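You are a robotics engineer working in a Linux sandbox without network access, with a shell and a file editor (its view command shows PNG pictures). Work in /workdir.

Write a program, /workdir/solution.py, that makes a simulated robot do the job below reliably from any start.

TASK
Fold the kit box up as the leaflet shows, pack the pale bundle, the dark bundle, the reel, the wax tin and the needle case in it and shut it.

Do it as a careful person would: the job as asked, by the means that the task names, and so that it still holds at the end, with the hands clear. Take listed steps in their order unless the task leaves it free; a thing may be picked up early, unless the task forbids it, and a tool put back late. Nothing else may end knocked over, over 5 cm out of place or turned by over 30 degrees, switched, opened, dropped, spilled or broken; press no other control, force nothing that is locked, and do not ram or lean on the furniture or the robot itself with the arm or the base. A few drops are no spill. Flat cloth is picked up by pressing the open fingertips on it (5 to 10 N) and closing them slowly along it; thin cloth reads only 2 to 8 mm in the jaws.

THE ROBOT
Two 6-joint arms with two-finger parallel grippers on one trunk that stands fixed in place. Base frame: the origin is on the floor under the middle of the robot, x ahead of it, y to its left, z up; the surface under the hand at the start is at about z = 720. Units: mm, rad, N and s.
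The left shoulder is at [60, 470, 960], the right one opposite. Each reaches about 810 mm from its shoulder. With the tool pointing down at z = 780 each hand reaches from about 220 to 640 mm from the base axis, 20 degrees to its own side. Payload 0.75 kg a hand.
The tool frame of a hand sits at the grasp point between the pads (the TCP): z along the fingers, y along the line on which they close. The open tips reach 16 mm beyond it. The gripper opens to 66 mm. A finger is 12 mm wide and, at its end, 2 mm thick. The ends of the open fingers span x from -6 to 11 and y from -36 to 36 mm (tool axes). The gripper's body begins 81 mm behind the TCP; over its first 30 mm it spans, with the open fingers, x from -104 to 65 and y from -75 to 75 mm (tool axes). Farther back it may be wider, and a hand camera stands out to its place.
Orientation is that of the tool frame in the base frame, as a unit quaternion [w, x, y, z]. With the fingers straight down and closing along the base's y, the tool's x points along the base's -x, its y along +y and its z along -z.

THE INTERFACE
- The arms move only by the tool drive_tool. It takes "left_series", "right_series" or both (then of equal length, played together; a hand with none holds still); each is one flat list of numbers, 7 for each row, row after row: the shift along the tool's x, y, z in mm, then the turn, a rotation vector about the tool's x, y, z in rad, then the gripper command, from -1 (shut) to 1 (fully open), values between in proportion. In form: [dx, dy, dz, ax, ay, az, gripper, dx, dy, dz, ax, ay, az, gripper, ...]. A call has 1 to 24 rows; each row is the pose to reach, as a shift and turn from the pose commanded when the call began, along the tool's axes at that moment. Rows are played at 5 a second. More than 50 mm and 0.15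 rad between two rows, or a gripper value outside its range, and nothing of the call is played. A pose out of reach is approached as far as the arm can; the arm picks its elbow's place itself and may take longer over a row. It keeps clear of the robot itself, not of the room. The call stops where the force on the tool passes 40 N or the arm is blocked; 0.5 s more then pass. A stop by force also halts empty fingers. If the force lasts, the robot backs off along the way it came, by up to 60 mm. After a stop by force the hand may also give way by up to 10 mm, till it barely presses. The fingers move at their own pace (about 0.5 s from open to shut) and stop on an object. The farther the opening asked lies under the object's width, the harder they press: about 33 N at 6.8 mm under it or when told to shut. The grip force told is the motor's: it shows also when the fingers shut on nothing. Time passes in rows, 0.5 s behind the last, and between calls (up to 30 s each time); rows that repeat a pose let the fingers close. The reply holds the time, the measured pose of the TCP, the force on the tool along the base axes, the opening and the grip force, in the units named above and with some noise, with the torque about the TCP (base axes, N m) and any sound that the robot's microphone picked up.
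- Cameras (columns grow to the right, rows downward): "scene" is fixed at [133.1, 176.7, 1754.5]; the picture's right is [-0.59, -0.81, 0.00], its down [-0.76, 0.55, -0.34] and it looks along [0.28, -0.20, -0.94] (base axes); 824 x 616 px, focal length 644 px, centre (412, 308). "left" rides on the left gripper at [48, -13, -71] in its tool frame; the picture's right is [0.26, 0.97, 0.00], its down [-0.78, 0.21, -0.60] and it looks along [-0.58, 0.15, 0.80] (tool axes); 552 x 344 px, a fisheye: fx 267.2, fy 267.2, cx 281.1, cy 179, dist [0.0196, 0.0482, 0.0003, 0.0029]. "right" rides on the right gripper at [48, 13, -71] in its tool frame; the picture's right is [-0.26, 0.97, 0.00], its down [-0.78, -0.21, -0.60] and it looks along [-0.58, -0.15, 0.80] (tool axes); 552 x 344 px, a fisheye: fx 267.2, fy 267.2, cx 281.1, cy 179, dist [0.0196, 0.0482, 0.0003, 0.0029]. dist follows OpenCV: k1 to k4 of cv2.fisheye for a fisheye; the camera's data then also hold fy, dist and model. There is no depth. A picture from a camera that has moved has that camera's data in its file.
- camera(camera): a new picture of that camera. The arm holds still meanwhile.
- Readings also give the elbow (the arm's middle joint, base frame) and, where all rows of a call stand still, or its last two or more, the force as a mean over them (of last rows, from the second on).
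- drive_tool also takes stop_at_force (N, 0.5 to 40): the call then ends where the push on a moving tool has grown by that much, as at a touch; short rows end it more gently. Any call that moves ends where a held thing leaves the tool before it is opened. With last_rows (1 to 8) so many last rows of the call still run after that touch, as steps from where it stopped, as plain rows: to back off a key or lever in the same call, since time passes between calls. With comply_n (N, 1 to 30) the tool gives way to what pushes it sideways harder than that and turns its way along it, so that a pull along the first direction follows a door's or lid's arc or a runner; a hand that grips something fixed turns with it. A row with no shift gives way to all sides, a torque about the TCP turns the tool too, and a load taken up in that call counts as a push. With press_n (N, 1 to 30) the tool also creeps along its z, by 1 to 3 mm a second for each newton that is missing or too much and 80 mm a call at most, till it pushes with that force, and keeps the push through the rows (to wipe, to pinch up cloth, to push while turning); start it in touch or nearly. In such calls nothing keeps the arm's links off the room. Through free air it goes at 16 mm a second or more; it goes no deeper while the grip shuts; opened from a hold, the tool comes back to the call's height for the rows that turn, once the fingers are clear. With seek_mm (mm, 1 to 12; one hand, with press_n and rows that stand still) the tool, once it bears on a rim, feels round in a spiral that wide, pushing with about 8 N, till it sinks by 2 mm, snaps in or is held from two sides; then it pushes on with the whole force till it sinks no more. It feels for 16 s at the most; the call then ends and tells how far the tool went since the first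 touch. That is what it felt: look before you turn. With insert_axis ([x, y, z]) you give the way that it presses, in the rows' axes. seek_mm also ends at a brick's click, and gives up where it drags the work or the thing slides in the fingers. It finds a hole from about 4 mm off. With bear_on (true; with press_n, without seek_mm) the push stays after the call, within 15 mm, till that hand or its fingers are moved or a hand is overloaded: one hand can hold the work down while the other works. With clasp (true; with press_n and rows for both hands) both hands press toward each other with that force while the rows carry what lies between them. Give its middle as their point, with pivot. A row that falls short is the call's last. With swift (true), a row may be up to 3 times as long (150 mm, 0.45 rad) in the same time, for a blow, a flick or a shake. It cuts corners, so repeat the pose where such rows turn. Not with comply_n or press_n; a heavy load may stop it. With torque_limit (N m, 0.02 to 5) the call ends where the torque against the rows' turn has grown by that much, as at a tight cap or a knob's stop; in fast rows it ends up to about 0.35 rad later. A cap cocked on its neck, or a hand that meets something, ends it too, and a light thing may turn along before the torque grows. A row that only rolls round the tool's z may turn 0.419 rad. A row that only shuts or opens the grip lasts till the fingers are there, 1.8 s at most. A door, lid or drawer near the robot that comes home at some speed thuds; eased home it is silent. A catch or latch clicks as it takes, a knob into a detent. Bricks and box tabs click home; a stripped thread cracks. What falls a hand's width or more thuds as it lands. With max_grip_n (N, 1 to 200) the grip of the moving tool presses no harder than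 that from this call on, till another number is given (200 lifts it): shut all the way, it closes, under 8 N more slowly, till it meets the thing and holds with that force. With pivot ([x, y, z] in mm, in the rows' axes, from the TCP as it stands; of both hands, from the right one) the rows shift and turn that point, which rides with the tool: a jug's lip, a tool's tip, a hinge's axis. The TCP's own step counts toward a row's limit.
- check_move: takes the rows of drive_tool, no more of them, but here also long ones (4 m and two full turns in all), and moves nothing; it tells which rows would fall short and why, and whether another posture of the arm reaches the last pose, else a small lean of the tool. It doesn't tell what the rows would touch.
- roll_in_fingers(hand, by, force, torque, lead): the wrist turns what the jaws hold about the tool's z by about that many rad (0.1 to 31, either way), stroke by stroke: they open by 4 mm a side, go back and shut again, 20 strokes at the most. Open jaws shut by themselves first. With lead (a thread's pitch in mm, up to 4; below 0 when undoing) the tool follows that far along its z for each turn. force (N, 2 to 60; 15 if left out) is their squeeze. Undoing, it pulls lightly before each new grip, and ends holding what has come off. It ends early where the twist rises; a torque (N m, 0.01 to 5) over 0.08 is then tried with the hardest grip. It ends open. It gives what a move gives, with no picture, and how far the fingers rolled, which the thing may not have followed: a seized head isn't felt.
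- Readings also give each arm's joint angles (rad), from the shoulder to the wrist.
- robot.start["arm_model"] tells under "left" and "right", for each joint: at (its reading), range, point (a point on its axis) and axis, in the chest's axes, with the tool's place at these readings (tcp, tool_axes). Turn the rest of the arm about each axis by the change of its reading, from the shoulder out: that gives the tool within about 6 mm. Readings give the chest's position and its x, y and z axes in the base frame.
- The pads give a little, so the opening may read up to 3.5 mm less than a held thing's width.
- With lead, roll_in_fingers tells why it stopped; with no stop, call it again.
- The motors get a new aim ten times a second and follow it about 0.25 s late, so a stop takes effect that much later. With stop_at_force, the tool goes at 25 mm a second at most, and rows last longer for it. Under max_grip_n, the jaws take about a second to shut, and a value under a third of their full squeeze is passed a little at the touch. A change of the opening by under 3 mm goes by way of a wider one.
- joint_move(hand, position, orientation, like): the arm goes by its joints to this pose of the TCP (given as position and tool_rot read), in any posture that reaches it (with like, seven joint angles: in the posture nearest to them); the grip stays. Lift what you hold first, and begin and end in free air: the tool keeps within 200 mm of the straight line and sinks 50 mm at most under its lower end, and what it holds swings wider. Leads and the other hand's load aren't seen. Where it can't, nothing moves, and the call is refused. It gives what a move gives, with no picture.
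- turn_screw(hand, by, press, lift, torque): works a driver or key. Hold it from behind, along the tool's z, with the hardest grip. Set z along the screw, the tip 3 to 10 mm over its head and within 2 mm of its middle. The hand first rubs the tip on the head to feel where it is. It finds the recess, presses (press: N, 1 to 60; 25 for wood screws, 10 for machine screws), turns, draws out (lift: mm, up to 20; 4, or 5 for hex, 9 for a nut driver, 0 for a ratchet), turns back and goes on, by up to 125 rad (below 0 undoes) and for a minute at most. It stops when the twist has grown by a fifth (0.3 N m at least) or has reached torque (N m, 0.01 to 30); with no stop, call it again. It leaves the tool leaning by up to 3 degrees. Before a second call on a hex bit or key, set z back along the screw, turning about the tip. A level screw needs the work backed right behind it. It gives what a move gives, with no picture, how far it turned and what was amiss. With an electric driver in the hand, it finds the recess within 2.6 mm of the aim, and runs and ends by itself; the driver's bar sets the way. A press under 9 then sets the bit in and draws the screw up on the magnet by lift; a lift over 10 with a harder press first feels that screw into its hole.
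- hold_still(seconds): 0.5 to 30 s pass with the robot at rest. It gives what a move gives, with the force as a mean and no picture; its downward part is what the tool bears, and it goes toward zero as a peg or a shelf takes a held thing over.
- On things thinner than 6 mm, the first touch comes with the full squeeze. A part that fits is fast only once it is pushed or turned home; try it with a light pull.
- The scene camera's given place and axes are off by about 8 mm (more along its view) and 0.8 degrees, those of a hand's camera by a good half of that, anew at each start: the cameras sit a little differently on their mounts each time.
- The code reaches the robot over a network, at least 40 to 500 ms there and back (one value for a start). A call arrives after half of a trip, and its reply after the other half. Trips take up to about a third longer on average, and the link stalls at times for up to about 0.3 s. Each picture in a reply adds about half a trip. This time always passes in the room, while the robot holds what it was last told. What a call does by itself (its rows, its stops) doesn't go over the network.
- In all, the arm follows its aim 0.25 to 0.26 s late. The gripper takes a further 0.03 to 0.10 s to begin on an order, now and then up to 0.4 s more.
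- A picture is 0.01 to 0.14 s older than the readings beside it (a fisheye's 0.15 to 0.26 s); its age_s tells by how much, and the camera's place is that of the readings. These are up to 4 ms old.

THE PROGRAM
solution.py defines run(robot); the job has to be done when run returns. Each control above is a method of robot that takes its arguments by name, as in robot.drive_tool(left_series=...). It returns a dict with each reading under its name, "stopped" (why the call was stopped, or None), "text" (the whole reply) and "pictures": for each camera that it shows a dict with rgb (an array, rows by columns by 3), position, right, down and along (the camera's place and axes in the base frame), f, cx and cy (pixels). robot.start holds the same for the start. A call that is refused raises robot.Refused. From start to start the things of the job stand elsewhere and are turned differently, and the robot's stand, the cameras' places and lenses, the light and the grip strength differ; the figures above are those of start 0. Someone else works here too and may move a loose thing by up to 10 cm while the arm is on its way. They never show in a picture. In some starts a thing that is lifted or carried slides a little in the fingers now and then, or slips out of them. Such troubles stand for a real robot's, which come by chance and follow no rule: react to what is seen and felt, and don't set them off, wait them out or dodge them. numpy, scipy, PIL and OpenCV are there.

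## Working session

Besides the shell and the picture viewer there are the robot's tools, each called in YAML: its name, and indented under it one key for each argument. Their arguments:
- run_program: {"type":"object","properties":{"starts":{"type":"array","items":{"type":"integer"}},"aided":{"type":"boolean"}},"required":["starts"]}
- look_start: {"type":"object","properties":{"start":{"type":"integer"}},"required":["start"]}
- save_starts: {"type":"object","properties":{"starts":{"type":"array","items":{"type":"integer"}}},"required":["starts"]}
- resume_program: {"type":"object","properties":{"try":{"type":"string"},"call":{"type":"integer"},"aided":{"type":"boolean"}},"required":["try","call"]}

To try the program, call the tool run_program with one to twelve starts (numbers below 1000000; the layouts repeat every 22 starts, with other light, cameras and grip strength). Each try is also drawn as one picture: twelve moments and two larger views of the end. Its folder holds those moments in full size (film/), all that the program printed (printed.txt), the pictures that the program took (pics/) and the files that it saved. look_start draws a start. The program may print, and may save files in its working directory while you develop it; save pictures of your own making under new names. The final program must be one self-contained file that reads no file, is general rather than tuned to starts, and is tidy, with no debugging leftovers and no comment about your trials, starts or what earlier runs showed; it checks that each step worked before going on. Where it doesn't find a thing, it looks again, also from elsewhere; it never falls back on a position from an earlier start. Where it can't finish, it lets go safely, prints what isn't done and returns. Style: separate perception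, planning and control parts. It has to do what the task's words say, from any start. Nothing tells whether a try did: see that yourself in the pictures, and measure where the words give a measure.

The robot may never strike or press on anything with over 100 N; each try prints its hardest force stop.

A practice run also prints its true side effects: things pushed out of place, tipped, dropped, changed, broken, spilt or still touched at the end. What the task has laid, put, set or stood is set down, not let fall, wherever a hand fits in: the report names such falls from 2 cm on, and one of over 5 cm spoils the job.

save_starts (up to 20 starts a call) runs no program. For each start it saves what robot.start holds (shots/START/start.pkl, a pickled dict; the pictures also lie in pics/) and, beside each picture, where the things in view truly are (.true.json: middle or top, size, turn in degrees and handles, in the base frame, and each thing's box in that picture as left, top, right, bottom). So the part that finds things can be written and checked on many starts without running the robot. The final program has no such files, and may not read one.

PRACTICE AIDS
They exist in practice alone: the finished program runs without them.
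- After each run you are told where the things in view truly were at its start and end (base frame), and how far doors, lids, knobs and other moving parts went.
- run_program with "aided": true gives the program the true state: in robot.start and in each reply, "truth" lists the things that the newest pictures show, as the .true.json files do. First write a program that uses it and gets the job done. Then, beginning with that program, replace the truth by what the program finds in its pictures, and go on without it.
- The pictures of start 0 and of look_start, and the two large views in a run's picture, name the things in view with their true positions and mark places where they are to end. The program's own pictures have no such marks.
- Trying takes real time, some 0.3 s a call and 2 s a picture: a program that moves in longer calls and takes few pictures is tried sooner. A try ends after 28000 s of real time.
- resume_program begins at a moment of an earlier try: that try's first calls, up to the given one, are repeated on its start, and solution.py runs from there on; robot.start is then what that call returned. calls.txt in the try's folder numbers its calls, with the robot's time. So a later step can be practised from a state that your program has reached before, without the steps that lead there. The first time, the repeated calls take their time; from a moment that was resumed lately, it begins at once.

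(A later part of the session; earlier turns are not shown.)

```bash
cd /workdir; grep -n 'shut the lid' runs/040_start131/log.txt | head; awk '/== raise the back wall/{p=1} p' runs/040_start131/log.txt | grep -v 'carry\|thing' | cut -c1-190 | head -90; cat runs/039_start13/log.txt | cut -c1-200 | tail -40
```

```text
467:== shut the lid 1 t=2118 #1234
471:>> Setback (shut the lid): a move was cut short: stopped in row 13 (left hand): the force on the tool passed its limit at 40 N (the readings are from after the stop); the commanded pose is now the measured one
== raise the back wall 1 t=1426 #837
    press      r [-1.4 -2.1  3.9] lag [-1.4 -2.1 -0.4] F [-4 -5 12] w 0.0 #842 
    press      r [-1.2 -2.1  3.4] lag [ 0.2  0.  -0.2] F [-2 -4 26] w 0.0 #843 
    left Style(lean=-10, flip=1) holder lean 22.0 [-1.4 -2.1  3.6]
    lift_lid   l [  6.5 311.8  18.1] lag [ 1.8  0.1 -0.8] F [-7  2  4] w 1.9 | H [ 0.2  0.2 -0.2] #851 flap=58
    lift_lid   l [  3.3 262.6 134. ] lag [-1.4 -4.6  1.7] F [-5  2 -4] w 1.9 | H [-0.5  0.9  0. ] #853 lid=30 back=10
    lift_lid   l [  0.4 192.5 190.3] lag [ -4.3  -2.1 -10. ] F [ -5   4 -11] w 2.0 | H [-1.2  2.5  2.4] #855 flap=37 inner=92 ridge=87 tilt 2
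    lift_lid   l [  4.4 142.7 216.5] lag [-0.3  6.5 -9.1] F [-15  19 -18] w 2.0 | H [0.4 3.2 7.5] #857 flap=24 inner=96 ridge=83 beR=71 back=13 tilt 6 moved [0.5 3.4 0.8]
   !! 858 drive_tool ['stopped in row 3 (left hand): the force on the tool passed its limit at 40 N (the readings are from after the stop); the commanded pose is now the measured one']
>> Setback (raise the back wall): a move was cut short: stopped in row 3 (left hand): the force on the tool passed its limit at 40 N (the readings are from after the stop); the commanded pos
    withdraw   r [  2.3  -6.4 147.6] lag [ 2.1  2.4 10.2] F [ 1  1 -6] w 12.0 #859 
## t=1491 #872 [304.7 149.6  -2.4] front=90 ridge=83 inner=96 back=-2 lid=21 flap=41 sL=90 feL=90 beL=88 wL=87 sR=89 feR=90 beR=72 wR=92
== bring the card within reach 5 t=1491 #872
    press      r [ 0.2 16.8 12. ] lag [0.2 1.8 6.9] F [-4 -9 20] w 0.0 #877 
    press      r [-1.6 14.8  9.9] lag [-1.8 -2.  -1.9] F [-6 -8 17] w 0.0 #878 
    press      l [ -0.3 200.1   3.5] lag [-0.3  0.1 -0.8] F [-5  2 12] w 0.0 | H [-1.7 -2.1 -2.3] #885 
    press      l [ -0.1 200.2   3.2] lag [0.2 0.1 0. ] F [-8  1 19] w 0.0 | H [-1.7 -2.1 -2.4] #886 
    drag       r [3.2 4.4 5.3] lag [  3.  -12.3  -6.4] F [ 5  7 -1] w 0.0 | H [3.4 3.2 1.2] #888 
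    drag       r [3.  4.1 5.3] lag [  2.8 -12.6  -6.4] F [ 5  2 -1] w 0.0 | H [3.4 2.8 1.2] #889 
    drag       r [-12.2  15.4   5.9] lag [-12.4  -1.4  -5.8] F [-2 -3  1] w 0.0 | H [2.3 0.1 1.3] #890 
    drag       r [-2.4 12.1  6.6] lag [-2.6 -4.7 -5.1] F [ 6  4 -4] w 0.0 | H [ 2.3 -0.5  1.3] #891 
    drag       r [-2.5 11.   6.3] lag [-2.7 -5.8 -5.4] F [-1 -1 -2] w 0.0 | H [-0.4 -2.5  1.5] #892 
    drag       r [-3.1 10.4 76. ] lag [-0.6 -0.6 -0.3] F [-1  1 -5] w 0.0 #893 
## t=1548 #904 [386.9 -66.3  -0. ] front=90 ridge=83 inner=96 lid=4 flap=53 sL=90 feL=90 beL=88 wL=86 sR=89 feR=90 beR=72 wR=92
== raise the back wall 2 t=1548 #904
    press      r [ 1.  -1.6  3.8] lag [ 1.  -1.6 -0.5] F [-3 -4 14] w 0.0 #911 
    press      r [ 1.1 -1.6  3.4] lag [ 0.2 -0.  -0. ] F [ 1  2 22] w 0.0 #912 
    left Style(lean=-5, flip=1) holder lean 22.0 [ 1.  -1.6  3.5]
    lift_lid   l [  3.8 309.2  28. ] lag [-1.  -1.9  0.3] F [-5  1  2] w 1.9 | H [ 0.1 -0.  -0. ] #920 
    lift_lid   l [  0.9 261.2 133. ] lag [-3.9 -6.1  1.2] F [-5  3 -4] w 2.0 | H [-0.7  0.7  0.2] #922 lid=29 back=11
    lift_lid   l [  0.7 195.  188.9] lag [ -4.    0.2 -11. ] F [ -8   9 -13] w 2.0 | H [-0.6  2.   3. ] #924 flap=38 lid=52 back=23 tilt 2
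    lift_lid   l [  6.9 140.6 216.2] lag [ 2.2  4.2 -9. ] F [-15  20 -18] w 1.9 | H [1.9 3.2 8.2] #926 flap=24 beR=74 lid=65 back=39 tilt 6 moved [ 1.9  3.2 -0.9]
   !! 927 drive_tool ['stopped in row 3 (left hand): the force on the tool passed its limit at 40 N (the readings are from after the stop); the commanded pose is now the measured one']
>> Setback (raise the back wall): a move was cut short: stopped in row 3 (left hand): the force on the tool passed its limit at 40 N (the readings are from after the stop); the commanded pos
    withdraw   r [  5.8  -8.2 147.3] lag [3.  1.8 9.9] F [ 0  1 -6] w 12.0 #928 
## t=1617 #941 [316.8 150.8  -1.2] front=90 ridge=81 inner=98 lid=22 flap=41 sL=90 feL=90 beL=87 wL=86 sR=89 feR=90 beR=74 wR=92
== bring the card within reach 6 t=1617 #941
    press      r [ 5.6 17.  12.3] lag [5.6 2.  6.5] F [-2 -4 23] w 0.0 #948 
    press      r [ 4.6 16.6 12.2] lag [-0.9 -0.4  0.2] F [ -7 -14  26] w 0.0 #949 
    press      l [  0.2 201.1   1.7] lag [ 0.2  1.1 -1.2] F [-2  1  8] w 0.0 | H [-0.7 -0.   0.2] #955 
    press      l [  0.3 201.1   1.5] lag [0.  0.  0.1] F [-7  1 14] w 0.0 | H [-0.6 -0.   0.2] #956 
    drag       r [ 8.9 12.1 11.6] lag [ 3.4 -5.  -0.5] F [ 3 10  5] w 0.0 | H [-0.   0.8  1.4] #958 
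    drag       r [ 8.6 11.4 11.3] lag [ 3.1 -5.6 -0.7] F [6 8 4] w 0.0 | H [ 0.  -0.2  1.4] #959 
    drag       r [ 8.  11.4 11.8] lag [ 2.5 -5.6 -0.3] F [6 6 4] w 0.0 | H [ 0.1 -0.3  1.5] #960 
    drag       r [ 7.8 11.1 12. ] lag [ 2.2 -5.9  0. ] F [5 3 4] w 0.0 | H [ 0.1 -0.4  1.5] #961 
    drag       r [ 6.  11.1 11.7] lag [ 0.4 -5.9 -0.3] F [ 3 -2  6] w 0.0 | H [-0.  -0.5  1.5] #962 
    drag       r [ 6.7 10.8 81.5] lag [ 0.8 -0.3 -0.2] F [ 7  6 -7] w 0.0 #963 
## t=1672 #974 [390.6 -64.3   1.1] front=90 ridge=82 inner=98 back=-2 lid=7 flap=53 sL=90 feL=90 beL=87 wL=86 sR=89 feR=90 beR=74 wR=92
== raise the back wall 3 t=1672 #974
    press      r [-1.7 -1.3  4.1] lag [-1.7 -1.3 -0.2] F [-1 -2 11] w 0.0 #981 
    press      r [-1.6 -1.4  3.7] lag [ 0.1 -0.1 -0.1] F [ 2  2 20] w 0.0 #982 
    left Style(lean=-5, flip=1) holder lean 22.0 [-1.7 -1.3  3.8]
    lift_lid   l [  2.4 308.6  30.3] lag [-2.4 -2.2 -0.8] F [-4  1  3] w 1.9 | H [ 0.1 -0.1 -0.2] #988 back=0
    lift_lid   l [  2.5 261.1 132.7] lag [-2.3 -6.2  0.9] F [-5  4 -3] w 1.9 | H [-0.  -0.1 -0.1] #990 lid=28 back=13
    lift_lid   l [  0.2 192.5 190.7] lag [-4.5 -2.3 -9.2] F [-10   9 -14] w 2.0 | H [-0.3  0.7  2.4] #992 flap=38 lid=49 back=26 tilt 2
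    lift_lid   l [  6.4 142.4 219. ] lag [ 1.7  6.1 -6.2] F [-15  20 -18] w 2.0 | H [1.9 2.  7.4] #994 flap=26 inner=101 ridge=78 beR=78 lid=57 back=43 tilt 6 moved [ 2.2  3.2 -1. ]
   !! 995 drive_tool ['stopped in row 3 (left hand): the force on the tool passed its limit at 40 N (the readings are from after the stop); the commanded pose is now the measured one']
>> Setback (raise the back wall): a move was cut short: stopped in row 3 (left hand): the force on the tool passed its limit at 40 N (the readings are from after the stop); the commanded pos
    withdraw   r [  3.7  -7.4 148. ] lag [ 3.5  2.4 10.5] F [ 1  1 -6] w 12.0 #996 
## t=1733 #1009 [319.8 153.5  -0.8] front=90 ridge=78 inner=101 back=3 lid=23 flap=41 sL=90 feL=90 beL=87 wL=86 sR=88 feR=90 beR=79 wR=92
== bring the card within reach 7 t=1733 #1009
    press      r [ 3.2 17.4 17.9] lag [ 3.2  2.4 12.1] F [-1 -4 25] w 0.0 #1016 
    press      r [ 2.6 16.9 16.9] lag [-0.6 -0.6 -0.8] F [ 1  0 19] w 0.0 #1017 
    press      l [  0.8 200.1   3.1] lag [0.8 0.1 0.3] F [-2  0  6] w 0.0 | H [-0.9 -2.7 -3. ] #1024 
    press      l [  0.8 200.3   1.6] lag [ 0.   0.2 -1.2] F [-3  1 11] w 0.0 | H [-0.6 -3.  -3.4] #1025 
    drag       r [12.7  6.1 11.5] lag [  9.5 -11.4  -6.2] F [ 6  8 -1] w 0.0 | H [-0.9  0.8 -0.3] #1027 
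    drag       r [10.1  7.2 11.6] lag [  6.9 -10.3  -6.1] F [ 9  3 -2] w 0.0 | H [-0.8  0.5 -0.1] #1028 
    drag       r [ 8.3  8.3 12.5] lag [ 5.2 -9.2 -5.1] F [ 7 -3  0] w 0.0 | H [-0.8  0.5 -0.1] #1029 
    drag       r [ 4.3  8.4 13. ] lag [ 1.1 -9.  -4.6] F [  4 -10   3] w 0.0 | H [-0.5  0.7 -0.1] #1030 
    drag       r [ 3.2 10.  13.8] lag [-0.  -7.5 -3.8] F [  6 -13   4] w 0.0 | H [ 0.3  1.4 -0.1] #1031 
    drag       r [ 9.7 10.9 86.3] lag [6.6 1.  2.4] F [ 7  5 -6] w 0.0 #1032 
## t=1788 #1043 [391.7 -62.5   0.1] front=90 ridge=79 inner=100 lid=4 flap=53 sL=90 feL=90 beL=87 wL=86 sR=89 feR=90 beR=79 wR=92
== raise the back wall 4 t=1788 #1043
    press      r [ 0.5 -0.6  4. ] lag [ 0.5 -0.6 -0.3] F [-6 -6 17] w 0.0 #1050 
    press      r [ 0.6 -0.5  3.7] lag [ 0.1  0.1 -0. ] F [-2 -3 28] w 0.0 #1051 
    left Style(lean=-5, flip=1) holder lean 22.0 [ 0.5 -0.6  3.7]
    lift_lid   l [  3.8 312.2  34.2] lag [-1.   1.4 -0.1] F [-6  3  4] w 1.9 | H [ 0.3  0.2 -0.1] #1059 
    lift_lid   l [  4.3 266.3 129.4] lag [-0.5 -0.9 -2.4] F [-6  5  0] w 1.9 | H [ 0.3  0.2 -0. ] #1061 flap=57 lid=27 back=11
    lift_lid   l [  0.9 192.6 194.5] lag [-3.9 -2.2 -5.4] F [ -8   8 -11] w 2.0 | H [-0.4  1.2 -0.2] #1063 flap=39
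    lift_lid   l [  2.7 136.6 224.3] lag [-2.   0.2 -0.9] F [-13  17 -10] w 1.9 | H [-0.   1.5 -0.2] #1065 flap=30 beR=87 back=58
    lift_lid   l [  2.2 228.  174.5] lag [-2.5 -5.4  3.8] F [  7 -10   0] w 1.9 | H [ 0.1  1.4 -0.3] #1067 flap=49 beR=86
    lift_lid   l [  5.7 231.7 174.5] lag [ 1.  -1.7  3.7] F [ 7 -8 -1] w 50.2 | H [ 0.1  1.5 -0.2] #1069 flap=49 beR=86
## t=1855 #1082 [391.5 -61.3   0.3] front=90 ridge=79 inner=100 back=18 lid=14 flap=49 sL=90 feL=90 beL=88 wL=86 sR=88 feR=90 beR=86 wR=91
== pack the pale bundle 1 t=1855 #1082
    left ease 4 lean 15 width 25 [455.4 413.   75. ] -> [429.3 -19.2  90.3]
== pack the dark bundle 1 t=1898 #1105
    left ease 10 lean 35 width 51 [673.6 225.2 263. ] -> [532. 332. 180.]
    left ease 5 lean 0 width 25 [532.5 333.1 180. ] -> [353.3 -19.5  90.3]
== pack the reel 1 t=1972 #1149
    right ease 10 lean 15 width 48 [ 606.  -399.9   20. ] -> [424.6 -90.2 315.3]
   (0, 45) [[ 0.   1.  -0.2]
 [ 0.9  0.   0.4]
 [ 0.4 -0.2 -0.9]]
  raised   l [ -2.8  19.9 103. ] lag [-2.8 -0.3 -1.1] F [-7  8  4] w 0.0 | holder [1.  0.7 0. ] #839 lid=53 back=90
  lid      l [-3.3  8.7 82.1] lag [-3.3  0.4 -1.1] F [-8 10  3] w 0.0 #843 lid=70 back=90
  tuck     r [   1.6 -104.9   60.1] lag [ 1.6 -1.6  0.6] F [-7 -5  1] w 0.0 | holder [-2.4  0.7 -1.6] #848 lid=70 flap=54 back=90
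  tuck     r [   3.4 -102.2   58.3] lag [ 3.4 -6.9 -1.2] F [ -7 -11   0] w 0.0 | holder [-1.5  0.6 -1.2] #851 lid=70 flap=59 back=90
  tuck     r [  4.9 -96.9  56. ] lag [ 4.9 -9.6 -3.5] F [ -7 -13  -2] w 0.0 | holder [-0.6  0.7  0. ] #854 lid=68 flap=70 back=90
  tuck     r [  5.8 -88.   56.5] lag [ 5.8 -8.7 -3. ] F [ -6 -12  -3] w 0.0 | holder [ 0.7 -0.2  3.3] #857 lid=66 flap=87 back=90
  stand    r [  5.  -83.5  54.9] lag [ 5.  -4.2 -0.6] F [ 1 -7 14] w 0.0 | holder [ 0.7 -0.3  3. ] #860 lid=66 flap=94 back=90
  lid      l [ 0.8  6.3 79.4] lag [0.8 0.3 2.9] F [-5  9  8] w 0.0 | holder [ 5.4 -3.5 -0.3] #863 flap=94 lid=82 back=87
  lid      l [-2.6  5.7 63.5] lag [-2.6  1.4 -6.1] F [-8  9  5] w 0.0 | holder [ 3.1 -0.3 -0.3] #866 lid=88 flap=91 back=87
  home     l [-2.9  5.2 55.6] lag [-2.9  2.1 -7. ] F [-9 10  4] w 0.0 #870 lid=93 back=88 flap=87 beL=90
  home     l [-2.4  2.1 52.5] lag [-2.4 -0.4 -3.1] F [-10  11   9] w 0.0 #873 lid=92 back=90 flap=88
  home     l [-2.3  2.1 52.3] lag [-2.3 -0.4 -3.2] F [ 1 -2 14] w 0.0 #876 lid=92 back=90 flap=88
  off      l [-1.7  1.8 58.4] lag [-1.7 -0.7 -1.1] F [ 7 -7 -6] w 0.0 #879 lid=95 back=88 flap=85
  off      l [-1.8  1.2 67.9] lag [-1.8 -1.4  0.4] F [ 8 -9 -6] w 0.0 #882 lid=95 back=88 flap=85
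  off      l [-3.   2.8 81.7] lag [-3.   0.2 -3.8] F [ 1 -2 -6] w 0.0 #885 lid=95 back=88
## shut t=1238 call 893 [391.7 -70.6  -1. ] front=89 ridge=90 inner=89 back=19 lid=95 flap=85 sL=91 feL=90 beL=92 wL=89 sR=89 feR=90 beR=89 wR=89
saved s9 after call 893
## later t=1272 call 899 [391.7 -70.6  -1. ] front=89 ridge=90 inner=89 back=19 lid=95 flap=85 sL=91 feL=90 beL=92 wL=89 sR=89 feR=90 beR=89 wR=89
```

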